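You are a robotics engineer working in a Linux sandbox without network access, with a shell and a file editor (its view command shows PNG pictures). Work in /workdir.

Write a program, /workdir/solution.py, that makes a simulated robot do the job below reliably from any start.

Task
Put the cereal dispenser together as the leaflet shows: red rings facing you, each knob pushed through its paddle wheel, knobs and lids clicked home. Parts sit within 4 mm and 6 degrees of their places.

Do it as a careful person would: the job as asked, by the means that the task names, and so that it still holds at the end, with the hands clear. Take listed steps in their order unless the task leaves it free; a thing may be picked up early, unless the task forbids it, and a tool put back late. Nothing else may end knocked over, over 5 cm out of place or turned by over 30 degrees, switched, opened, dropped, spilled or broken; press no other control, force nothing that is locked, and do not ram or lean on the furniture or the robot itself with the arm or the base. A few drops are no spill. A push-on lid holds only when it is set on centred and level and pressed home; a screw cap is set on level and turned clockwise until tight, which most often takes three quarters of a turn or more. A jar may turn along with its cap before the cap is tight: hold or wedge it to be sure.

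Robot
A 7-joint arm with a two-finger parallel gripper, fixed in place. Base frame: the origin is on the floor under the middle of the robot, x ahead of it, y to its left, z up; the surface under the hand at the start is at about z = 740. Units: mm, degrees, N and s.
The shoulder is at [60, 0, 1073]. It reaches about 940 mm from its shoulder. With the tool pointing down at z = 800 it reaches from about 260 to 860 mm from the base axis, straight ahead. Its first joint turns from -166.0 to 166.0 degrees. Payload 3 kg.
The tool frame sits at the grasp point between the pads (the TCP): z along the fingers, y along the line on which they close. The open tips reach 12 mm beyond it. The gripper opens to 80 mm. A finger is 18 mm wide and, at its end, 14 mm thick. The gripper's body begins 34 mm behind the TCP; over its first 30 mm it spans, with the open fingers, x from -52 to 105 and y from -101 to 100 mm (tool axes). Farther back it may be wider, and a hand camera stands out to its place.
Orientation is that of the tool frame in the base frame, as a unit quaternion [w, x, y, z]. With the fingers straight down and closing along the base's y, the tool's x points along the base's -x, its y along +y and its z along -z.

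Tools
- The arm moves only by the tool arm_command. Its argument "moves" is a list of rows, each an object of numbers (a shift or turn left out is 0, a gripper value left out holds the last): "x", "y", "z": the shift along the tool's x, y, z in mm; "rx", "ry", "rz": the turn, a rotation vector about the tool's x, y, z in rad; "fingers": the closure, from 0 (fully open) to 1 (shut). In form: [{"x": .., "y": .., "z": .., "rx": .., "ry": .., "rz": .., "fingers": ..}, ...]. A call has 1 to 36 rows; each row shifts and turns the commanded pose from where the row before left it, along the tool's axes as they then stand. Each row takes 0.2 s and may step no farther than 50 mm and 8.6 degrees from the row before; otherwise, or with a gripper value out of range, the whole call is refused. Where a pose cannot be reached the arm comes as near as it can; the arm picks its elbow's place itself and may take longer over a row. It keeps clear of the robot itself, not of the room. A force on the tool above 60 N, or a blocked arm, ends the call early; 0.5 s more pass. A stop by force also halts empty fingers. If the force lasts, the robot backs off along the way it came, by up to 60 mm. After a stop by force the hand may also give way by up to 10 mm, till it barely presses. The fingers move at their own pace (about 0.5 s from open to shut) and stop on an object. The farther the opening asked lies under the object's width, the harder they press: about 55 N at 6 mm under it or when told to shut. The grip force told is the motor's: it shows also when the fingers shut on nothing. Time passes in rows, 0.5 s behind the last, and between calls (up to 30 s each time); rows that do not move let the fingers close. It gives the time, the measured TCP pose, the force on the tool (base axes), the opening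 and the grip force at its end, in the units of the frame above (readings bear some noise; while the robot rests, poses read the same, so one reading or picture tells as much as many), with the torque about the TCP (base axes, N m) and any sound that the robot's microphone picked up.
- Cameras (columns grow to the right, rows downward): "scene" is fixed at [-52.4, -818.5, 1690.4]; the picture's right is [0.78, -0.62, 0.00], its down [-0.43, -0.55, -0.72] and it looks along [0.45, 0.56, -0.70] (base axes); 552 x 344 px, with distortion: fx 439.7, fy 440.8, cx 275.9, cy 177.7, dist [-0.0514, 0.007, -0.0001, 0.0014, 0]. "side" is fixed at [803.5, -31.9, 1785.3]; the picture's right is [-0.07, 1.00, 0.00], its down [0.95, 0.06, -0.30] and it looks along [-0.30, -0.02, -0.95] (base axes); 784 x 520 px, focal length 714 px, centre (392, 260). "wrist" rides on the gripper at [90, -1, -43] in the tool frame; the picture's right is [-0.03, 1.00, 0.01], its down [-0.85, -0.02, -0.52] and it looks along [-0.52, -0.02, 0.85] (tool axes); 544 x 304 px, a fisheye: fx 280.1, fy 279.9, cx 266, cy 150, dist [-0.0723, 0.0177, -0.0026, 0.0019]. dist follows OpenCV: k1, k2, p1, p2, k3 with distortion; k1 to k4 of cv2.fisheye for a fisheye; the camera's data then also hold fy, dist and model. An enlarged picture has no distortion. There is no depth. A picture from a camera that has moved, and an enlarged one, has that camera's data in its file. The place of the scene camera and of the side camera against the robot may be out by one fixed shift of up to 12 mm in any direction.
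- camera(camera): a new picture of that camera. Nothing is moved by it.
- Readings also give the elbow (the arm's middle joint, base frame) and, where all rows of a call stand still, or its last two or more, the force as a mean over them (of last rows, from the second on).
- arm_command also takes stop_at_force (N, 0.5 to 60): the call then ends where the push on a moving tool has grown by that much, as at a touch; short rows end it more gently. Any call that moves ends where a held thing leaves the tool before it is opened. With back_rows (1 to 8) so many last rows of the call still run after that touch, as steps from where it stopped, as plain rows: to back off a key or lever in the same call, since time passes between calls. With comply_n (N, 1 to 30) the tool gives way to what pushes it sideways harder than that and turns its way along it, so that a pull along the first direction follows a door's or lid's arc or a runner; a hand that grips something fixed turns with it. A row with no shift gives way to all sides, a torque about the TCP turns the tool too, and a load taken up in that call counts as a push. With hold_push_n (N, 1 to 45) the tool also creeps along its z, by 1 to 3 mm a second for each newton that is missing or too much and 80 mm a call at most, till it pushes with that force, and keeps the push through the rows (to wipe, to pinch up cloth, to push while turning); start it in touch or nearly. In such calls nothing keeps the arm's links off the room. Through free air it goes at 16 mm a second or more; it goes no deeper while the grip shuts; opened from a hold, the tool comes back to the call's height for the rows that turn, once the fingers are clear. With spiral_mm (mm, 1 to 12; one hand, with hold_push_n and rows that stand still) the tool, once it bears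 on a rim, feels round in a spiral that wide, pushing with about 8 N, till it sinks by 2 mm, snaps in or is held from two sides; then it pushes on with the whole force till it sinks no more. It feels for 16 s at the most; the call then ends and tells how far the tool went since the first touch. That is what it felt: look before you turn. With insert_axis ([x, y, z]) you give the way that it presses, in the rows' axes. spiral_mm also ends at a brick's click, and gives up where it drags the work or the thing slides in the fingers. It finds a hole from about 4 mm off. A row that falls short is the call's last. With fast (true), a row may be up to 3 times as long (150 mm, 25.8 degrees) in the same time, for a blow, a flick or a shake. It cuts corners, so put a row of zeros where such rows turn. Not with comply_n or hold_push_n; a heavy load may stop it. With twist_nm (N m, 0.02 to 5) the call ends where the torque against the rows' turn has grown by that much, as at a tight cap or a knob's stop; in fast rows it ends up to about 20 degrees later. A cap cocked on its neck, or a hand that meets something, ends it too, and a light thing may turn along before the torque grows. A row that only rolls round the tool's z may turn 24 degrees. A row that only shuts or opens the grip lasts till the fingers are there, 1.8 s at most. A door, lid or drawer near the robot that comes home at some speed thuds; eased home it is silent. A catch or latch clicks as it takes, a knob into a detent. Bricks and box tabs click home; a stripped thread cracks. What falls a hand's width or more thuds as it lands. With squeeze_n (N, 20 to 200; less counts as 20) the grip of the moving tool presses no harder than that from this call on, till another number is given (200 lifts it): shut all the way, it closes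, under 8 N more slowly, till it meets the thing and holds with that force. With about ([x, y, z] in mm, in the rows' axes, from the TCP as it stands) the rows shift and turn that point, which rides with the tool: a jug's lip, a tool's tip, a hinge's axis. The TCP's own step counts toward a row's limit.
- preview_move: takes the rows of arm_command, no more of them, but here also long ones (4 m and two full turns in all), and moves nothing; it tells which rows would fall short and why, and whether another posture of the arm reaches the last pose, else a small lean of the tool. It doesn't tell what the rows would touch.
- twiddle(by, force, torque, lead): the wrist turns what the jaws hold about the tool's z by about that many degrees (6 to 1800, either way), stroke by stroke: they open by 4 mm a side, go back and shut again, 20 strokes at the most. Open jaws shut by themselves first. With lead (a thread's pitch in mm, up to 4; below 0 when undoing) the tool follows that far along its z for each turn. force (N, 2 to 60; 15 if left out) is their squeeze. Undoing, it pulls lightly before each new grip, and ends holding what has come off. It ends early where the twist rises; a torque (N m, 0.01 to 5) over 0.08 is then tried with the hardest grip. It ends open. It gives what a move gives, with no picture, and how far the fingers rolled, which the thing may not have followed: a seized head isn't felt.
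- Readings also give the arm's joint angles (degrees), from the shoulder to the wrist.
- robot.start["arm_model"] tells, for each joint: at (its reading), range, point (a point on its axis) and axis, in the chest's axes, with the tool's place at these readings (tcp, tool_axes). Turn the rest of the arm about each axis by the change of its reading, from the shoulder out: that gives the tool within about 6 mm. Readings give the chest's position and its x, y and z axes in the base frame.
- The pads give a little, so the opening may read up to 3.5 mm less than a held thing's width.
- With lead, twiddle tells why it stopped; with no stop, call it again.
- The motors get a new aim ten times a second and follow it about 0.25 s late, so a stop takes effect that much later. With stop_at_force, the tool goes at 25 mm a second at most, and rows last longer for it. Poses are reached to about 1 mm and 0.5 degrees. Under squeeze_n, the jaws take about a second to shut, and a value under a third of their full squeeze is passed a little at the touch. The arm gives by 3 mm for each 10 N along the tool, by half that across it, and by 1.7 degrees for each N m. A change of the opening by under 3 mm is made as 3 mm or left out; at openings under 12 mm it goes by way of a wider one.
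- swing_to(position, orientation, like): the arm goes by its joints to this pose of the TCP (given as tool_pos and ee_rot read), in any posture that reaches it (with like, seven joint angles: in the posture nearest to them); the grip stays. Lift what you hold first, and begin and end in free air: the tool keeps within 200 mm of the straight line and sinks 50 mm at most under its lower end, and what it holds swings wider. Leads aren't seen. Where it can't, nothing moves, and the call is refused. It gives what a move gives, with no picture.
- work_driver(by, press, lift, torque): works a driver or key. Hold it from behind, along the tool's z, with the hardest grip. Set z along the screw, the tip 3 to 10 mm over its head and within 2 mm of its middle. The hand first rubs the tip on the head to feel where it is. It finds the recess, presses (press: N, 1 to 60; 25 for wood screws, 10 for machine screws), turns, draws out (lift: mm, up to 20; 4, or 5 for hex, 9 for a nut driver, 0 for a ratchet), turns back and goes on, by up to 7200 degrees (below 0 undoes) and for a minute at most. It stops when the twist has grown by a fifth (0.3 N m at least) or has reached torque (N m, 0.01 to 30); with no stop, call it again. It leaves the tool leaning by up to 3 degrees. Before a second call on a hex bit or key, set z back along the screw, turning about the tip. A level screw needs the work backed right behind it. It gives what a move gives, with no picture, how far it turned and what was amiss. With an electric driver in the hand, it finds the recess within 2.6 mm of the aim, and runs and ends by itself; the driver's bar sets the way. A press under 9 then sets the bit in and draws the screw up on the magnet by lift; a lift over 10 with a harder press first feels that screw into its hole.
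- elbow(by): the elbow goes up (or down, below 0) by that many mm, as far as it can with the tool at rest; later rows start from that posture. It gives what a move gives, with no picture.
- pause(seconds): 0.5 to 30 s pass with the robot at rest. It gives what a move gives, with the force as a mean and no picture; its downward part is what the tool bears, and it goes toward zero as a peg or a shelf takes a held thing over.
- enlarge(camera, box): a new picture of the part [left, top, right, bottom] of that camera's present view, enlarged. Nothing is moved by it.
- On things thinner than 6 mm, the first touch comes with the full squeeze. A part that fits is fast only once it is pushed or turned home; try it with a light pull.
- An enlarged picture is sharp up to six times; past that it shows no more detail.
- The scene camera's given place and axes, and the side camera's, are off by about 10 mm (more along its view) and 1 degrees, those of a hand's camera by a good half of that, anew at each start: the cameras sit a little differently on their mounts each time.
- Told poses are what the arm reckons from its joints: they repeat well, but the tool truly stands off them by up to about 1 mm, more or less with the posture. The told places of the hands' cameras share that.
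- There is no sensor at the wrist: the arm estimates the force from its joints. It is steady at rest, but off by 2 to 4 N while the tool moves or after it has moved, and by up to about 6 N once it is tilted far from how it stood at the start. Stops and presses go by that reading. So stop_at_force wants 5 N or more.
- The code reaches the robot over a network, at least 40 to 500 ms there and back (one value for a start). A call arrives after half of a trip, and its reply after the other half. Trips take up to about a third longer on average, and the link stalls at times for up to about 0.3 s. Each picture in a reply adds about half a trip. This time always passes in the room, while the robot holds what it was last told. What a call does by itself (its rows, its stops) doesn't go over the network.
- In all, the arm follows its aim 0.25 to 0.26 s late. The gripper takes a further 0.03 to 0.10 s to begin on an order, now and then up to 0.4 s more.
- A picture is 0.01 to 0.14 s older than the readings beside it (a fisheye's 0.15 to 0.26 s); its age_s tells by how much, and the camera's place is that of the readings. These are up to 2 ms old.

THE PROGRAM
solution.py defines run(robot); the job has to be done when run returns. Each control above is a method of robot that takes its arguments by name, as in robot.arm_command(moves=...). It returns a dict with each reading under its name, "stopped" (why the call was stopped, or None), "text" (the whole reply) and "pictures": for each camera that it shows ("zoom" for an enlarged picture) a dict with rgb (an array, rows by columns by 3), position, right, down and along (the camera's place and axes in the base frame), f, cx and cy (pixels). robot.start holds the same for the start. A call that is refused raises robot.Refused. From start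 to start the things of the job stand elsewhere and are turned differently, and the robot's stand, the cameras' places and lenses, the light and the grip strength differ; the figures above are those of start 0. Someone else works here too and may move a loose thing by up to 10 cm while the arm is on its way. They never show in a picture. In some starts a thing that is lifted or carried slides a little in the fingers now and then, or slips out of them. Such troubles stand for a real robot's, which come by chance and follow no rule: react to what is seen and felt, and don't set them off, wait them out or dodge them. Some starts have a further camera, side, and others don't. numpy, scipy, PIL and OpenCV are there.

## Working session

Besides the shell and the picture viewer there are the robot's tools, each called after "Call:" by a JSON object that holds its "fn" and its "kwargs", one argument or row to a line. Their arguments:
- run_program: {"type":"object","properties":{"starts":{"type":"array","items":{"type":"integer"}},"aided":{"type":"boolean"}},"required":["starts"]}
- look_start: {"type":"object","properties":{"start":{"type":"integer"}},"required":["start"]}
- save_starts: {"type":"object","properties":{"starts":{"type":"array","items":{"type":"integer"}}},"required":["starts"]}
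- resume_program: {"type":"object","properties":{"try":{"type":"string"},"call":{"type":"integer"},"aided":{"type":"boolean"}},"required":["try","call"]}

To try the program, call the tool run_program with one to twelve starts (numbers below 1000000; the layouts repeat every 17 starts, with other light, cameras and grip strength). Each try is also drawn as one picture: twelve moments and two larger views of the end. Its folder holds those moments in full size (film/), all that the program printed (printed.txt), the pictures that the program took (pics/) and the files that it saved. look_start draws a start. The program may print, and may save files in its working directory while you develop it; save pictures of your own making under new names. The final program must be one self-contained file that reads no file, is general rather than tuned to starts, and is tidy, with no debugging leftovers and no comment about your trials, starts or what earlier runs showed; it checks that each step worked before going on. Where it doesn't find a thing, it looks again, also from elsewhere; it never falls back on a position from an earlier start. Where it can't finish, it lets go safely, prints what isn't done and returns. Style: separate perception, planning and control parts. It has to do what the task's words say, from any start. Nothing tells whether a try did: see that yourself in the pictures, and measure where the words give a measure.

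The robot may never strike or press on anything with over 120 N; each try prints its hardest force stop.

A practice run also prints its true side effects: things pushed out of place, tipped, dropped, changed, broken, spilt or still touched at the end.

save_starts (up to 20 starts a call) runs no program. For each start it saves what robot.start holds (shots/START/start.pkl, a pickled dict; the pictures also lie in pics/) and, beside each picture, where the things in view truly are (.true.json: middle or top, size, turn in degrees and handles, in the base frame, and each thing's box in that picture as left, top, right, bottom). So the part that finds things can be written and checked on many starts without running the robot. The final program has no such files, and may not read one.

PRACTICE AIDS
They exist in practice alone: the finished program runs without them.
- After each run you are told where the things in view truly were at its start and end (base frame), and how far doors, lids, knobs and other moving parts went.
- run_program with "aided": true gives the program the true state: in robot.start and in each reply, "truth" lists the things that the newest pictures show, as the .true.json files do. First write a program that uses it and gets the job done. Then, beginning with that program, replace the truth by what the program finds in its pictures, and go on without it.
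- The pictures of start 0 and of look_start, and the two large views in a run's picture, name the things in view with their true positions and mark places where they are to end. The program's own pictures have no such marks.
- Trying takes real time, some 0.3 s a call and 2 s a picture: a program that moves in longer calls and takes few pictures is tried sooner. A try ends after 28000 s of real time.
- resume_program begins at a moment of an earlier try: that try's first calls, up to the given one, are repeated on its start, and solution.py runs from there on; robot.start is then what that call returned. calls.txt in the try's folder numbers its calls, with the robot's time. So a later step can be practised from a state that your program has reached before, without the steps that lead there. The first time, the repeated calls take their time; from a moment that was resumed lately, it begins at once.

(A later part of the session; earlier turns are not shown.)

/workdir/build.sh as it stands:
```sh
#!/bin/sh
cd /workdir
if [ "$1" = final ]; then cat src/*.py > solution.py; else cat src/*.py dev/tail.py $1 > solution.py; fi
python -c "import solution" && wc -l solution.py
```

```bash
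cd /workdir && cat src/k_arm.py src/l_handler.py
```

```text
# ======================================================================================================
# Control
# ======================================================================================================

class Setback(Exception):
    """A step did not go as planned."""


class OutOfReach(Setback):
    """The arm cannot do what was planned; nothing has been touched."""


def rows_between(start, end, pace):
    """The rows of a straight move, by pace mm a row."""
    step = step_between(start, end)
    count = max(1, int(np.ceil(max(norm(step[:3]) / pace, norm(step[3:]) / min(8.0, pace)))))
    rows = []
    for done in range(count):
        way = nudge(step * done / count)[:3, :3].T @ step[:3]
        row = np.r_[way, np.radians(step[3:])] / count
        rows.append(dict(zip(("x", "y", "z", "rx", "ry", "rz"), row.tolist())))
    return rows


class Arm:
    """Moves the tool to poses in the base frame. It tracks the commanded pose, from which rows are counted."""

    def __init__(self, robot):
        self.robot = robot
        self.clicked = False  # whether something has clicked home since the last part was taken up
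        self._note(robot.start)
        self.aim = self.pose.copy()

    def _note(self, reply):
        axes = Rotation.from_quat(np.roll(reply["ee_rot"], -1)).as_matrix()
        self.pose = pose(reply["tool_pos"], axes)
        self.joints = np.array(reply["joint angles"])
        self.force = np.array(reply["contact_force"])
        self.opening = reply["width"]
        self.clicked |= any(sound in reply["text"] for sound in ("snap", "click"))
        self.rested = False
        return not reply["stopped"]

    def reaches(self, stops):
        """Whether straight moves through these poses are within reach. Nothing is moved."""
        rows = [row for leg in zip([self.aim, *stops], stops) for row in rows_between(*leg, 15)]
        return "fall short" not in self.robot.preview_move(moves=rows)["text"]

    def move(self, target, pace=30.0, **options):
        """Goes straight to the pose, by pace mm a row. Tells whether it got there without being stopped."""
        rows = rows_between(self.aim, target, pace)
        arrived = all(self._note(self.robot.arm_command(moves=rows[first:first + 36], **options))
                      for first in range(0, len(rows), 36))
        distance, angle = gap(self.pose, target)
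        on_course = arrived and distance < 3 + 0.6 * norm(self.force) and angle < 5
        self.aim = target.copy() if on_course and "comply_n" not in options else self.pose.copy()
        return arrived and distance < 15 + 0.5 * norm(self.force)

    def come_free(self, target):
        """Leaves a contact, in which the arm gave way by an unknown amount, and counts on from where it ends."""
        arrived = self.move(target)
        self.aim = self.pose.copy()
        return arrived

    def swing(self, target, joints):
        """Goes to the pose by the joints, into the given posture."""
        quaternion = np.roll(Rotation.from_matrix(target[:3, :3]).as_quat(), 1)
        arrived = self._note(self.robot.swing_to(position=target[:3, 3].tolist(), orientation=quaternion.tolist(),
                                                 like=joints.tolist()))
        self.aim = target.copy() if arrived else self.pose.copy()
        return arrived

    def feel_in(self, direction, force):
        """Feels for a seat in a spiral while pushing along the direction."""
        axis = (self.aim[:3, :3].T @ direction).tolist()
        self._note(self.robot.arm_command(moves=[{"z": 0}] * 4, hold_push_n=force, spiral_mm=4, insert_axis=axis))
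        self.aim = self.pose.copy()

    def set_fingers(self, opening):
        """Opens or shuts the fingers. Tells whether that went without being stopped."""
        return self._note(self.robot.arm_command(moves=[{"fingers": float(np.clip(1 - opening / 80, 0, 1))}]))

    def rest(self):
        """Lets the arm settle, so that pictures and forces are those of the pose that it tells."""
        if not self.rested:
            self._note(self.robot.pause(seconds=0.5))
            self.rested = True


class Handler:
    """Takes the hand along planned routes and handles parts, checking each move by sight and touch."""

    def __init__(self, arm, scene, vision, planner):
        self.arm, self.scene, self.vision, self.planner = arm, scene, vision, planner
        self.grip = None  # by which the held part was taken
        self.origin = None  # where it stood

    def go(self, target, pace=30.0, **options):
        """A straight move through free air."""
        if max(gap(self.arm.aim, target)) > 0.05:
            self.expect(self.arm.move(target, pace, **options), "the arm was stopped on its way")

    def creep(self, target):
        """A straight move close to the work, which a touch ends."""
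        self.go(target, pace=5, stop_at_force=8)

    def back_off(self):
        """Lifts the held part, or draws the empty fingers back. A folded arm that meets its base leans away from it."""
        arm = self.arm
        target = shift(z=HOVER) @ arm.aim if self.scene.held else arm.aim @ BACK
        arrived = arm.move(target, pace=15)
        if gap(arm.pose, target)[0] > 8 and arm.joints[3] > 160:
            pivot = upright(arm.aim[:3, 3], bearing(arm.aim[:3, 3]))
            arm.move(pivot @ turn("y", 25) @ inv(pivot) @ arm.aim, pace=4)
            arrived = arm.move(shift(z=HOVER) @ arm.aim, pace=15)
        self.expect(arrived, "the arm was stopped on its way")

    def swing(self, target, joints):
        """A move by the joints through free air; in short stages if the arm finds no way in one."""
        arm = self.arm
        try:
            self.expect(arm.swing(target, joints), "the arm was stopped on its way")
        except arm.robot.Refused:
            for stage in sweep(arm.joints, joints, 20)[1:]:
                with suppress(arm.robot.Refused):
                    self.expect(arm.swing(self.planner.kinematics.forward(stage)[0], stage), "the arm was stopped")
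            self.go(target)

    def travel(self, target):
        """Goes up, across and down. Straight moves may wind the elbow aside, so the swing is checked from there."""
        arm, planner = self.arm, self.planner
        for _ in range(12):
            first, before, after, last = planner.route(arm.aim, arm.joints, target, arm.opening)
            winds_on = abs(arm.joints[2]) > 20 and before[0] is not arm.aim
            if winds_on and (way := planner.unwinding(arm.aim, arm.joints, arm.opening)):
                self.swing(*way)
            else:
                self.go(first[0])
                self.go(before[0])
            if planner.can_swing(arm.joints, after[1], arm.opening, 16):
                break
        else:
            raise Setback("there is no free way for the arm")
        self.swing(*after)
        self.go(last[0], stop_at_force=12)
        self.go(target, stop_at_force=12)

    def hover(self, tool, height=HOVER):
        raised, _ = self.planner.above(tool, height)
        self.expect(raised is not None, "the arm does not reach there")
        self.travel(raised)

    def look_at(self, point, yaw=0.0, slant=24.0, height=SURVEY_HEIGHT):
        """Points the camera at a place, turned by yaw from looking outward. Tells whether it could."""
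        view = self.planner.viewpoint(point, bearing(point) + yaw, slant, height)
        if view is not None:
            self.travel(view)
        return view is not None

    def check_hold(self):
        scene, part = self.scene, self.scene.held
        if part and self.arm.opening < self.grip.width / 2:
            part.pose = self.arm.pose @ scene.in_hand
            scene.held = scene.in_hand = None
            scene.let_fall(part)
            raise Setback(f"the {part.kind.name} slipped out of the fingers")

    def expect(self, condition, otherwise):
        self.check_hold()
        if not condition:
            raise Setback(otherwise)

    def check_reach(self, tool, approach):
        """Asks the arm whether it gets down to the pose and up again. If not, that pose is not planned again."""
        if not self.arm.reaches([approach, tool, shift(z=HOVER) @ tool]):
            self.planner.barred.append(tool)
            raise OutOfReach("the arm does not reach there")

    def sight(self, part):
        seen = self.vision.track_held() if part is self.scene.held else self.vision.track(part, FINE)
        self.expect(seen, f"the {part.kind.name} is not where it was")

    def pick(self, part, grip):
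        arm, scene = self.arm, self.scene
        self.planner.tried.append(part.pose @ grip.tool)
        arm.set_fingers(80)
        self.hover(part.pose @ grip.tool @ BACK)
        self.sight(part)
        self.check_reach(part.pose @ grip.tool, part.pose @ grip.tool @ BACK)
        arm.set_fingers(grip.opening)
        self.creep(part.pose @ grip.tool @ BACK)
        self.sight(part)
        arm.move(part.pose @ grip.tool, pace=3, stop_at_force=8)
        short = step_between(arm.pose, part.pose @ grip.tool)[:3]
        self.grip, self.origin, arm.clicked = grip, part.pose, False
        least, most = max(grip.width / 2, 0.96 * grip.width - 3.5), 1.04 * grip.width + 1.6
        if not (norm(short) < 4 and arm.set_fingers(0) and least < arm.opening < most):
            raise Setback(f"the fingers missed the {part.kind.name}")
        scene.held, scene.in_hand = part, pose(short * (1, 0, 1)) @ inv(grip.tool)
        self.back_off()

    def poke(self, part, stroke):
        """Takes the fingers through a stroke against the part, unless they meet something firm."""
        arm, before = self.arm, part.pose
        self.planner.tried.append(stroke.tools[0])
        arm.set_fingers(80)
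        self.hover(stroke.tools[0] @ BACK)
        self.sight(part)
        tools = [part.pose @ inv(before) @ tool for tool in stroke.tools]
        self.check_reach(tools[0], tools[0] @ BACK)
        arm.set_fingers(stroke.opening)
        self.creep(tools[0] @ BACK)
        all(arm.move(tool, pace=2.5, stop_at_force=18) for tool in tools)
        if stroke.drag is not None:
            arm.move(pose(stroke.drag) @ arm.aim, pace=3, hold_push_n=7)
        part.pose = stroke.outcome
        self.back_off()

    def bring(self, side, turned):
        """Carries the held part over its seat and looks at the part that takes it. Gives the pose of the seat."""
        scene, part = self.scene, self.scene.held
        host, tool = scene.host(part.kind, side), scene.seat(part.kind, side) @ turned @ inv(scene.in_hand)
        self.travel(self.planner.view_past_load(host, tool, self.arm.opening))
        self.sight(host)
        self.sight(part)
        return scene.seat(part.kind, side) @ turned

    def hold_at(self, place):
        """Takes the held part to that pose, and makes sure by sight that it is there."""
        scene = self.scene
        self.creep(place @ inv(scene.in_hand))
        self.sight(scene.held)
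        self.creep(place @ inv(scene.in_hand))

    def lower(self, goal, depth):
        """Lines the held part up over a seat of that depth and sets it in; anew if it catches on the rim."""
        arm, scene = self.arm, self.scene
        height = (arm.aim @ scene.in_hand)[2, 3] - goal[2, 3]
        self.creep(shift(z=max(height, depth + 25)) @ goal @ inv(scene.in_hand))
        for _ in range(3):
            self.hold_at(shift(z=depth + 8) @ goal)
            lined_up = arm.aim
            if self.set_in(goal, 3.5):
                return
            self.go(shift(z=lined_up[2, 3] - arm.aim[2, 3]) @ arm.aim, pace=5)
        raise Setback(f"the {scene.held.kind.name} does not go into its seat")

    def set_in(self, goal, tolerance):
        """Takes the held part down to its seat, giving way to the rim. Tells whether it got there.

        If it stops short, it feels for the seat. A look then tells whether the part went in or gave in the fingers.
        """
        arm, scene, kind, tool = self.arm, self.scene, self.scene.held.kind, goal @ inv(self.scene.in_hand)
        lag = 0.6 * (arm.aim[:2, 3] - arm.pose[:2, 3])  # the share of the arm's error that lasts through a move
        self.go(shift(*lag, -2) @ arm.aim)
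        arm.move(shift(*lag, 0 if self.grip.drop else -2.5) @ tool, pace=3, stop_at_force=12, comply_n=3)
        self.check_hold()
        if arm.pose[2, 3] > tool[2, 3] + tolerance:
            arm.feel_in(-UP, 12)
            self.check_hold()
        elif not self.grip.drop:
            return True
        self.vision.track_held()
        heights = (scene.bulk(kind, arm.pose @ scene.in_hand) - scene.bulk(kind, goal))[:, 2]
        return arm.clicked or heights.mean() < tolerance and heights.max() < tolerance + 2

    def slide_in(self, direction, depth):
        """Pushes the held part that far along the direction, too lightly to shift the work. Tells whether it went."""
        arm, end = self.arm, self.arm.aim[:3, 3] @ direction + depth
        for _ in range(2):
            arm.move(pose((end - arm.pose[:3, 3] @ direction) * direction) @ arm.aim, pace=2, stop_at_force=6)
            self.check_hold()
            if arm.pose[:3, 3] @ direction > end - 6:
                return True
        return False

    def press_home(self, direction, forces):
        """Pushes the held part along the direction, harder each time, until it clicks."""
        arm = self.arm
        for force in forces:
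            if not arm.clicked:
                arm.move(pose((3 + 0.45 * (force + arm.force @ direction)) * direction) @ arm.aim, pace=2,
                         stop_at_force=max(6, force + arm.force @ direction))
                self.check_hold()
        arm.move(arm.pose, pace=4)

    def tap_home(self, direction):
        """Pushes briskly, so that work which slides under a slow push is backed by its own mass."""
        arm = self.arm
        for run_up, beyond in ((12, 5), (20, 8), (25, 10)):
            if not arm.clicked:
                touching = arm.aim
                self.go(pose(-run_up * direction) @ touching, pace=4)
                arm.move(pose(beyond * direction) @ touching, pace=45)
                self.check_hold()
                arm.move(arm.pose, pace=4)

    def release(self):
        scene = self.scene
        scene.held.pose = self.arm.pose @ scene.in_hand
        scene.held = scene.in_hand = None
        self.arm.set_fingers(self.grip.opening)

    def put_down(self, goal):
        """Sets the held part on the table. A hand that is still over that place goes straight down."""
        arm, scene, part, planned = self.arm, self.scene, self.scene.held, goal @ self.grip.tool
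        self.planner.tried.append(planned)
        if max(gap(arm.aim, shift(z=arm.aim[2, 3] - planned[2, 3]) @ planned)) > 5:
            self.hover(planned, 60)
        if goal is not self.origin:
            self.check_reach(planned, shift(z=30) @ planned)
        self.vision.track_held()
        tool = goal @ inv(scene.in_hand)
        self.creep(shift(z=30) @ tool)
        arm.move(shift(z=-6) @ tool, pace=3, stop_at_force=8 + max(0, -arm.force[2]))
        self.check_hold()
        self.release()
        part.pose = goal
        self.back_off()

    def set_down_here(self):
        """Lowers the held part onto whatever is under it, and lets go."""
        arm = self.arm
        arm.move(shift(z=self.scene.table - arm.aim[2, 3]) @ arm.aim, pace=5, stop_at_force=8 + max(0, -arm.force[2]))
        self.release()
        self.back_off()

    def empty_hand(self):
        """Puts back what the hand holds, and takes it up from the work."""
        if not self.scene.held and self.grip and self.arm.opening < self.grip.opening - 3:
            self.arm.set_fingers(self.grip.opening)
        with suppress(Setback):
            self.back_off()
        if self.scene.held:
            self.put_down(self.origin)
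        raised, _ = self.planner.above(self.arm.aim, max(0, self.scene.table + 260 - self.arm.aim[2, 3]))
        if raised is not None:
            self.arm.move(raised, pace=15)
```

```bash
cd /workdir && cp solution.py old/solution_072_final.py && ./build.sh && cat dev/sum.sh dev/show.sh
```

```text
2105 solution.py
#!/bin/bash
# sum.sh RUNPREFIX
for d in /workdir/runs/$1*; do echo "-- $(basename $d) snaps $(grep -c 'heard: snap' $d/log.txt) thuds $(grep -c 'thud' $d/log.txt) last: $(grep '^==' $d/log.txt | tail -1) $(grep '^cpu' $d/log.txt | cut -c1-7)"; grep -n '^!!\|Error' $d/log.txt | sed 's/!! SETBACK //' | cut -c1-110 | head -${2:-6}; done
#!/bin/bash
# show.sh RUN NTH_SETBACK BEFORE [AFTER]
f=/workdir/runs/$1/log.txt; n=$(grep -n '^!! SET' $f | sed -n "$2p" | cut -d: -f1)
sed -n "$((n-$3)),$((n+${4:-0}))p" $f | sed 's/stopped in row/row/; s/the force on the tool changed.*/force/; s/the tool went since the first touch//; s/ arm_c//' | cut -c1-140
```

Call:
{"fn": "run_program", "kwargs": {
  "starts": [243,246,253,254]
}}

```text
start 243: the program ran to its end; ended at 1639 s after 889 calls; force stops 0; side effects: none; picture: runs/073_start243/film.png
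truly, at the start (base frame, mm): dispenser stand middle [624.0, 184.0, 798.0], turned -90.0 degrees; crumb tray middle [369.0, 113.0, 747.0], turned -76.0 degrees; chute middle [304.0, 290.0, 769.0], turned -50.0 degrees; paddle wheel middle [408.0, 449.0, 769.0], turned 81.0 degrees; clear hopper middle [525.0, 412.0, 809.0], turned -94.0 degrees; chute middle [274.0, 451.0, 769.0], turned -58.0 degrees; paddle wheel middle [395.0, 366.0, 769.0], turned 81.0 degrees; clear hopper middle [648.0, 411.0, 809.0], turned 4.0 degrees; wing knob middle [374.0, -68.0, 746.0], turned -106.0 degrees; square lid middle [662.0, -55.0, 756.0], turned -162.0 degrees; wing knob middle [468.0, -211.0, 746.0], turned -79.0 degrees; square lid middle [623.0, -204.0, 756.0], turned -174.0 degrees; wheel rest middle [402.0, 408.0, 745.0], turned -99.0 degrees
truly, at the end (base frame, mm): dispenser stand middle [625.0, 183.0, 798.0], turned -90.0 degrees; crumb tray middle [614.0, 183.0, 764.0], turned -90.0 degrees; chute middle [628.0, 124.0, 869.0], turned -90.0 degrees; paddle wheel middle [628.0, 242.0, 886.0], turned 90.0 degrees; clear hopper middle [553.0, 345.0, 799.0], turned -90.0 degrees; chute middle [628.0, 242.0, 869.0], turned -90.0 degrees; paddle wheel middle [627.0, 124.0, 887.0], turned 90.0 degrees; clear hopper middle [652.0, 413.0, 809.0], turned 6.0 degrees; wing knob middle [608.0, 124.0, 887.0], turned -90.0 degrees; square lid middle [662.0, -55.0, 756.0], turned -162.0 degrees; wing knob middle [609.0, 242.0, 887.0], turned -90.0 degrees; square lid middle [623.0, -204.0, 756.0], turned -174.0 degrees
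Setback: the hopper slipped out of the fingers.
Setback: not found: hopper.
Setback: not found: hopper.
Not done: hopper (right), hopper (left), lid (left), lid (right).

start 246: the program ran to its end; ended at 867 s after 513 calls; force stops 0; side effects: none; picture: runs/073_start246/film.png
truly, at the start (base frame, mm): dispenser stand middle [564.0, 233.0, 793.0], turned -81.0 degrees; crumb tray middle [380.0, 252.0, 741.0], turned -86.0 degrees; chute middle [273.0, 449.0, 764.0], turned -77.0 degrees; paddle wheel middle [395.0, 522.0, 764.0], turned 97.0 degrees; clear hopper middle [758.0, 535.0, 804.0], turned -175.0 degrees; chute middle [336.0, 637.0, 764.0], turned -81.0 degrees; paddle wheel middle [405.0, 437.0, 764.0], turned 97.0 degrees; clear hopper middle [526.0, 621.0, 804.0], turned -4.0 degrees; wing knob middle [403.0, 80.0, 740.0], turned -41.0 degrees; square lid middle [670.0, 3.0, 750.0], turned 98.0 degrees; wing knob middle [477.0, 11.0, 740.0], turned -63.0 degrees; square lid middle [532.0, -50.0, 750.0], turned -133.0 degrees; wheel rest middle [400.0, 480.0, 739.0], turned -83.0 degrees
truly, at the end (base frame, mm): dispenser stand middle [569.0, 234.0, 793.0], turned -80.0 degrees; crumb tray middle [558.0, 231.0, 759.0], turned -80.0 degrees; chute middle [582.0, 176.0, 865.0], turned -81.0 degrees; paddle wheel middle [583.0, 176.0, 883.0], turned 99.0 degrees; clear hopper middle [560.0, 292.0, 962.0], turned 99.0 degrees; chute middle [561.0, 293.0, 865.0], turned -81.0 degrees; paddle wheel middle [562.0, 293.0, 883.0], turned 99.0 degrees; clear hopper middle [581.0, 175.0, 962.0], turned -81.0 degrees; wing knob middle [562.0, 173.0, 883.0], turned -81.0 degrees; square lid middle [581.0, 175.0, 1044.0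], turned -171.0 degrees; wing knob middle [542.0, 290.0, 883.0], turned -81.0 degrees; square lid middle [560.0, 292.0, 1044.0], turned -80.0 degrees
The dispenser is put together.

start 253: the program ran to its end; ended at 915 s after 573 calls; force stops 0; side effects: none; picture: runs/073_start253/film.png
truly, at the start (base frame, mm): dispenser stand middle [521.0, 123.0, 803.0], turned 99.0 degrees; crumb tray middle [364.0, 135.0, 758.0], turned -85.0 degrees; chute middle [352.0, 370.0, 778.0], turned -66.0 degrees; paddle wheel middle [452.0, 414.0, 778.0], turned -101.0 degrees; clear hopper middle [559.0, 398.0, 812.0], turned -69.0 degrees; chute middle [343.0, 496.0, 778.0], turned -54.0 degrees; paddle wheel middle [437.0, 341.0, 778.0], turned 75.0 degrees; clear hopper middle [501.0, 535.0, 812.0], turned 89.0 degrees; wing knob middle [340.0, -6.0, 757.0], turned -71.0 degrees; square lid middle [545.0, -145.0, 765.0], turned -49.0 degrees; wing knob middle [393.0, -105.0, 757.0], turned -108.0 degrees; square lid middle [387.0, -227.0, 765.0], turned -131.0 degrees; wheel rest middle [444.0, 377.0, 756.0], turned -101.0 degrees
truly, at the end (base frame, mm): dispenser stand middle [524.0, 123.0, 803.0], turned -81.0 degrees; crumb tray middle [514.0, 121.0, 773.0], turned -81.0 degrees; chute middle [534.0, 72.0, 866.0], turned -81.0 degrees; paddle wheel middle [520.0, 175.0, 881.0], turned -81.0 degrees; clear hopper middle [518.0, 175.0, 950.0], turned -171.0 degrees; chute middle [519.0, 175.0, 866.0], turned -81.0 degrees; paddle wheel middle [535.0, 72.0, 882.0], turned -81.0 degrees; clear hopper middle [535.0, 71.0, 950.0], turned 9.0 degrees; wing knob middle [518.0, 69.0, 882.0], turned -81.0 degrees; square lid middle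 [518.0, 175.0, 1022.0], turned 9.0 degrees; wing knob middle [502.0, 172.0, 882.0], turned -81.0 degrees; square lid middle [535.0, 71.0, 1022.0], turned -81.0 degrees
The dispenser is put together.

start 254: the program ran to its end; ended at 852 s after 494 calls; force stops 0; side effects: none; picture: runs/073_start254/film.png
truly, at the start (base frame, mm): dispenser stand middle [563.0, -120.0, 802.0], turned -98.0 degrees; crumb tray middle [391.0, -66.0, 750.0], turned -91.0 degrees; chute middle [359.0, 114.0, 773.0], turned -103.0 degrees; paddle wheel middle [520.0, 216.0, 773.0], turned -125.0 degrees; clear hopper middle [655.0, 153.0, 813.0], turned -97.0 degrees; chute middle [380.0, 244.0, 773.0], turned -91.0 degrees; paddle wheel middle [469.0, 147.0, 773.0], turned -124.0 degrees; clear hopper middle [704.0, 285.0, 813.0], turned -23.0 degrees; wing knob middle [368.0, -232.0, 749.0], turned -102.0 degrees; square lid middle [563.0, -384.0, 758.0], turned 170.0 degrees; wing knob middle [406.0, -310.0, 749.0], turned -90.0 degrees; square lid middle [359.0, -406.0, 758.0], turned -94.0 degrees; wheel rest middle [495.0, 181.0, 747.0], turned -126.0 degrees; leaflet middle [766.0, -327.0, 874.0], turned -100.0 degrees
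truly, at the end (base frame, mm): dispenser stand middle [564.0, -120.0, 802.0], turned -98.0 degrees; crumb tray middle [552.0, -119.0, 767.0], turned -98.0 degrees; chute middle [575.0, -61.0, 875.0], turned -98.0 degrees; paddle wheel middle [576.0, -61.0, 893.0], turned -98.0 degrees; clear hopper middle [557.0, -181.0, 973.0], turned -98.0 degrees; chute middle [557.0, -181.0, 875.0], turned -98.0 degrees; paddle wheel middle [558.0, -181.0, 893.0], turned 82.0 degrees; clear hopper middle [574.0, -62.0, 973.0], turned -98.0 degrees; wing knob middle [555.0, -58.0, 894.0], turned -98.0 degrees; square lid middle [557.0, -181.0, 1056.0], turned 172.0 degrees; wing knob middle [538.0, -178.0, 894.0], turned -98.0 degrees; square lid middle [574.0, -62.0, 1056.0], turned -8.0 degrees
The dispenser is put together.
```

```bash
cd /workdir && dev/sum.sh 073; dev/show.sh 073_start243 1 12 75
```

```text
-- 073_start243 snaps 2 thuds 1 last: == hopper -1 cpu 323
247:!! REFUSED swing_to {'position': array([578.8, 208. , 948. ]), 'orientation': array([-0.,  1., -0., -0.]),
308:travel/check_hold the hopper slipped out of the fingers
468:take_stock/find_parts not found: hopper
624:take_stock/find_parts not found: hopper
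-- 073_start246 snaps 4 thuds 0 last: == lid -1 cpu 96.
-- 073_start253 snaps 4 thuds 0 last: == lid -1 cpu 123
-- 073_start254 snaps 4 thuds 0 last: == lid -1 cpu 94.
  365 t621 install  [580.1, 124.2, 978.5] F [-0.6, -1.9, -2.2] w 79.9  
== hopper -1
  366 t629 fetch/pick  [580.1, 124.2, 978.5] F [-0.6, -1.9, -2.1] w 79.9  
  367 t635 travel/swing swing  [521.2, 367.8, 946.8] F [1.1, -1.8, 0.3] w 79.9  
    o76 hopper sup 0.49 [-0.3  0.1  0.   0.   0.  -0. ] at [524.2 411.9 739.1] -4.2
  371 t638 fetch/pick  [521.3, 367.8, 946.8] F [1.1, -1.8, 0.3] w 17.2  
  372 t641 pick/creep stop8 [521.2, 368.1, 902.1] F [0.2, 0.0, 2.0] w 17.2  
    o77 hopper sup 0.50 [-0.4  0.2  0.1  0.   0.   0. ] at [523.8 412.1 739.2] -4.2
  375 t646 fetch/pick stop8 [521.5, 368.3, 861.4] F [1.7, -1.1, 2.3] w 17.2  
  376 t647 fetch/pick  [521.4, 368.2, 861.3] F [1.7, -0.8, 2.1] w 3.3  
  377 t648 pick/back_off  [520.9, 367.7, 906.2] F [0.4, 0.4, -1.6] w 3.3  
  378 t651 bring/travel  [521.1, 368.0, 1039.7] F [-0.4, -1.6, -1.5] w 0.0  heard: thud | row 6: the held thing left the tool; the commanded
!! SETBACK travel/check_hold the hopper slipped out of the fingers
  379 t652 empty_hand  [521.2, 368.1, 1039.7] F [0.1, -0.7, -1.6] w 17.2  
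  380 t653 empty_hand/back_off  [520.9, 367.9, 1080.0] F [-0.3, 0.5, -1.1] w 17.2  
  381 t654 empty_hand  [520.7, 368.1, 1079.4] F [-0.3, 0.4, -1.1] w 17.2  
  382 t656 take_stock/find_stand_again  [520.7, 368.1, 1079.5] F [-0.2, 0.4, -1.1] w 79.9  
  383 t658 travel/swing swing  [477.0, 159.5, 1106.6] F [1.2, 0.7, -0.4] w 79.9  
    o78 stand sup 0.42 [-0.2 -0.3  0.   0.   0.  -0.3] at [623.8 182.2 739.1] -0.8
  387 t664 travel/swing swing  [582.8, 438.8, 1050.2] F [-0.2, -0.4, 0.1] w 79.9  
  388 t666 look_at/travel stop12 [579.9, 459.1, 1050.5] F [0.9, -1.3, 0.2] w 79.9  
  391 t668 look_at/travel  [581.6, 439.0, 1050.6] F [-0.1, 0.9, -0.1] w 79.9  
  392 t671 travel/swing swing  [578.9, 362.6, 1050.3] F [1.3, 0.6, 0.9] w 79.9  
    o80 hopper sup 0.55 [-0.  0.  0.  0.  0. -0.] at [651.4 412.5 739.3] 96.1
   id hopper True lie 0 lean 0 floor 0
  395 t677 travel/swing swing  [455.3, 418.3, 1050.7] F [1.4, 0.1, 0.4] w 79.9  
  396 t679 look_at/travel stop12 [449.9, 452.4, 1050.7] F [-0.1, -0.4, -0.5] w 79.9  
  399 t682 look_at/travel  [455.2, 418.8, 1050.5] F [-0.8, 0.8, 0.3] w 79.9  
  400 t685 travel/swing swing  [459.7, 356.3, 1051.5] F [-0.2, 0.9, 0.7] w 79.9  
    o82 hopper sup 0.20 [ 0. -0.  0.  0.  0. -0.] at [478.9 451.6 738.7] 9.5
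   id hopper False lie 0 lean 0 floor -0
  403 t691 travel/swing swing  [627.2, 42.6, 1028.4] F [-0.2, 1.2, -0.5] w 79.9  
  406 t696 travel/swing swing  [557.1, -54.1, 1028.4] F [1.3, 0.0, 0.7] w 79.9  
    o84 lid sup 0.51 [-0.  0.  0.  0.  0. -0.] at [661.7 -55.3 739.4] 18.1
   id lid True lie 0 lean 0 floor 0
  409 t702 travel/swing swing  [612.1, -99.8, 1028.3] F [0.9, -0.2, 0.5] w 79.9  
  412 t707 travel/swing swing  [521.8, -178.8, 1028.1] F [-0.8, -1.6, 0.7] w 79.9  
    o86 lid sup 0.59 [ 0. -0.  0.  0.  0. -0.] at [ 623.  -204.   738.9] 5.7
   id lid True lie 0 lean 0 floor -0
  415 t712 find_parts/survey  [521.9, -178.4, 1028.0] F [-0.9, -1.4, 0.7] w 14.5  
  416 t715 travel/swing swing  [430.2, 365.7, 1089.8] F [0.3, -1.4, 0.1] w 14.5 q3=30 
  419 t720 travel/swing swing  [636.7, 446.7, 1100.7] F [0.2, -2.5, 0.1] w 14.5  
  420 t722 look_at/travel stop12 [630.2, 487.5, 1100.7] F [0.5, -2.4, -0.6] w 14.5  
  423 t725 look_at/travel  [636.1, 447.0, 1100.1] F [1.2, -0.9, -0.2] w 14.5  
  424 t727 travel/swing swing  [535.0, 429.9, 1089.5] F [0.2, -1.4, -0.3] w 14.5  
  425 t729 look_at/travel stop12 [530.7, 455.9, 1089.7] F [-0.8, -1.2, 0.9] w 14.5  
  428 t731 look_at/travel  [534.5, 430.7, 1090.3] F [0.4, 0.3, 0.0] w 14.5  
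  429 t733 travel/swing swing  [371.0, 404.2, 1090.3] F [2.4, 0.0, 0.3] w 14.5  
  430 t735 look_at/travel stop12 [367.5, 423.1, 1090.0] F [1.5, -1.8, -1.0] w 14.5  
  433 t738 look_at/travel  [370.5, 404.8, 1089.6] F [0.1, 0.5, 0.5] w 14.5  
  434 t740 travel/swing swing  [350.8, 165.2, 1089.7] F [-0.2, 0.7, -0.5] w 14.5  
  437 t744 travel/swing swing  [373.8, -41.6, 1086.6] F [0.3, -0.1, -0.3] w 14.5  
  440 t747 travel/swing swing  [525.3, -25.7, 1089.4] F [-0.2, -0.4, 0.4] w 14.5  
  443 t752 travel/swing swing  [360.2, 402.5, 1090.2] F [-0.2, -0.5, 1.0] w 14.5  
  444 t756 look_at/travel stop12 [348.4, 474.8, 1090.0] F [0.4, -2.3, -0.2] w 14.5  
  447 t760 look_at/travel  [359.6, 403.8, 1089.7] F [-0.6, -0.7, -0.6] w 14.5  
  448 t762 travel/swing swing  [537.1, 431.6, 1089.4] F [-0.9, -0.3, 1.2] w 14.5  
  449 t765 look_at/travel stop12 [525.9, 504.3, 1089.8] F [0.6, -1.4, 0.4] w 14.5  
  452 t768 look_at/travel  [537.4, 431.6, 1089.1] F [-1.0, 1.0, -0.9] w 14.5  
  453 t770 travel/swing swing  [621.3, 445.4, 1106.5] F [-0.3, -0.1, 0.5] w 14.5  
  454 t772 look_at/travel stop12 [613.9, 488.7, 1105.9] F [0.6, -1.0, 0.8] w 14.5  
  457 t805 look_at/travel  [621.5, 444.8, 1106.1] F [0.2, 1.1, -1.0] w 14.5  
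  458 t809 travel/swing swing  [314.7, -180.3, 1015.7] F [-0.6, -0.6, -0.4] w 14.5  
  461 t812 travel/swing swing  [322.3, -159.5, 1015.3] F [-1.6, -0.6, -0.2] w 14.5  
    o88 hopper sup 0.29 [ 0.  0.  0.  0.  0. -0.] at [ 168.3 -175.6  783.7] 9.8
   id hopper False lie 1 lean 0 floor -0
  464 t817 travel/swing swing  [353.5, -311.0, 1028.4] F [-0.9, 1.7, -0.2] w 14.5  
  467 t822 travel/swing swing  [255.3, -321.7, 1028.9] F [1.2, 0.2, -0.3] w 14.5  
    o90 hopper sup 0.27 [ 0.  0. -0. -0.  0.  0.] at [ 272.6 -443.6  784.1] 99.5
   id hopper False lie 1 lean 0 floor 0
  470 t828 travel/swing swing  [346.1, -40.3, 983.2] F [-0.2, -1.5, -1.7] w 14.5  
  473 t831 travel/swing swing  [346.8, -11.3, 983.2] F [-1.6, -1.5, -1.1] w 14.5  
    o92 hopper sup 0.34 [ 0. -0. -0. -0.  0.  0.] at [ 268.  -110.9  783.5] 99.3
   id hopper False lie 1 lean 0 floor -1
  476 t836 travel/swing swing  [653.0, -260.1, 1028.2] F [-1.1, 0.6, 0.7] w 14.5  
  479 t841 travel/swing swing  [566.7, -308.4, 1028.7] F [1.0, 1.5, -2.0] w 14.5  
    o94 hopper sup 0.26 [ 0.  0. -0. -0. -0.  0.] at [ 601.9 -408.   783.4] 54.6
   id hopper False lie 1 lean 0 floor -1
  482 t848 travel/swing swing  [773.4, -62.8, 1028.4] F [-1.2, -0.4, -0.4] w 14.5  
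  483 t851 look_at/travel stop12 [831.8, -53.8, 1028.9] F [-2.0, 0.9, -0.9] w 14.5  
  486 t854 look_at/travel  [774.1, -62.3, 1028.9] F [-0.8, -0.5, 0.8] w 14.5  
  487 t857 travel/swing swing  [767.1, -126.9, 1028.4] F [-0.4, 0.9, -0.7] w 14.5  
    o96 hopper sup 0.21 [ 0. -0.  0. -0.  0.  0.] at [ 864.3 -194.7  782.3] 100.5
   id hopper False lie 1 lean 0 floor -2
  490 t862 find_parts/survey  [767.2, -126.7, 1028.6] F [-0.3, 1.1, -0.8] w 14.5  
  491 t864 travel/swing swing  [464.5, 325.7, 1090.1] F [-1.1, -0.6, 0.8] w 14.5  
  494 t869 travel/swing swing  [651.3, 449.5, 1115.7] F [-0.7, -0.9, -1.1] w 14.5  
  495 t871 look_at/travel stop12 [646.9, 481.5, 1115.5] F [-0.7, -1.5, 0.4] w 14.5  
```

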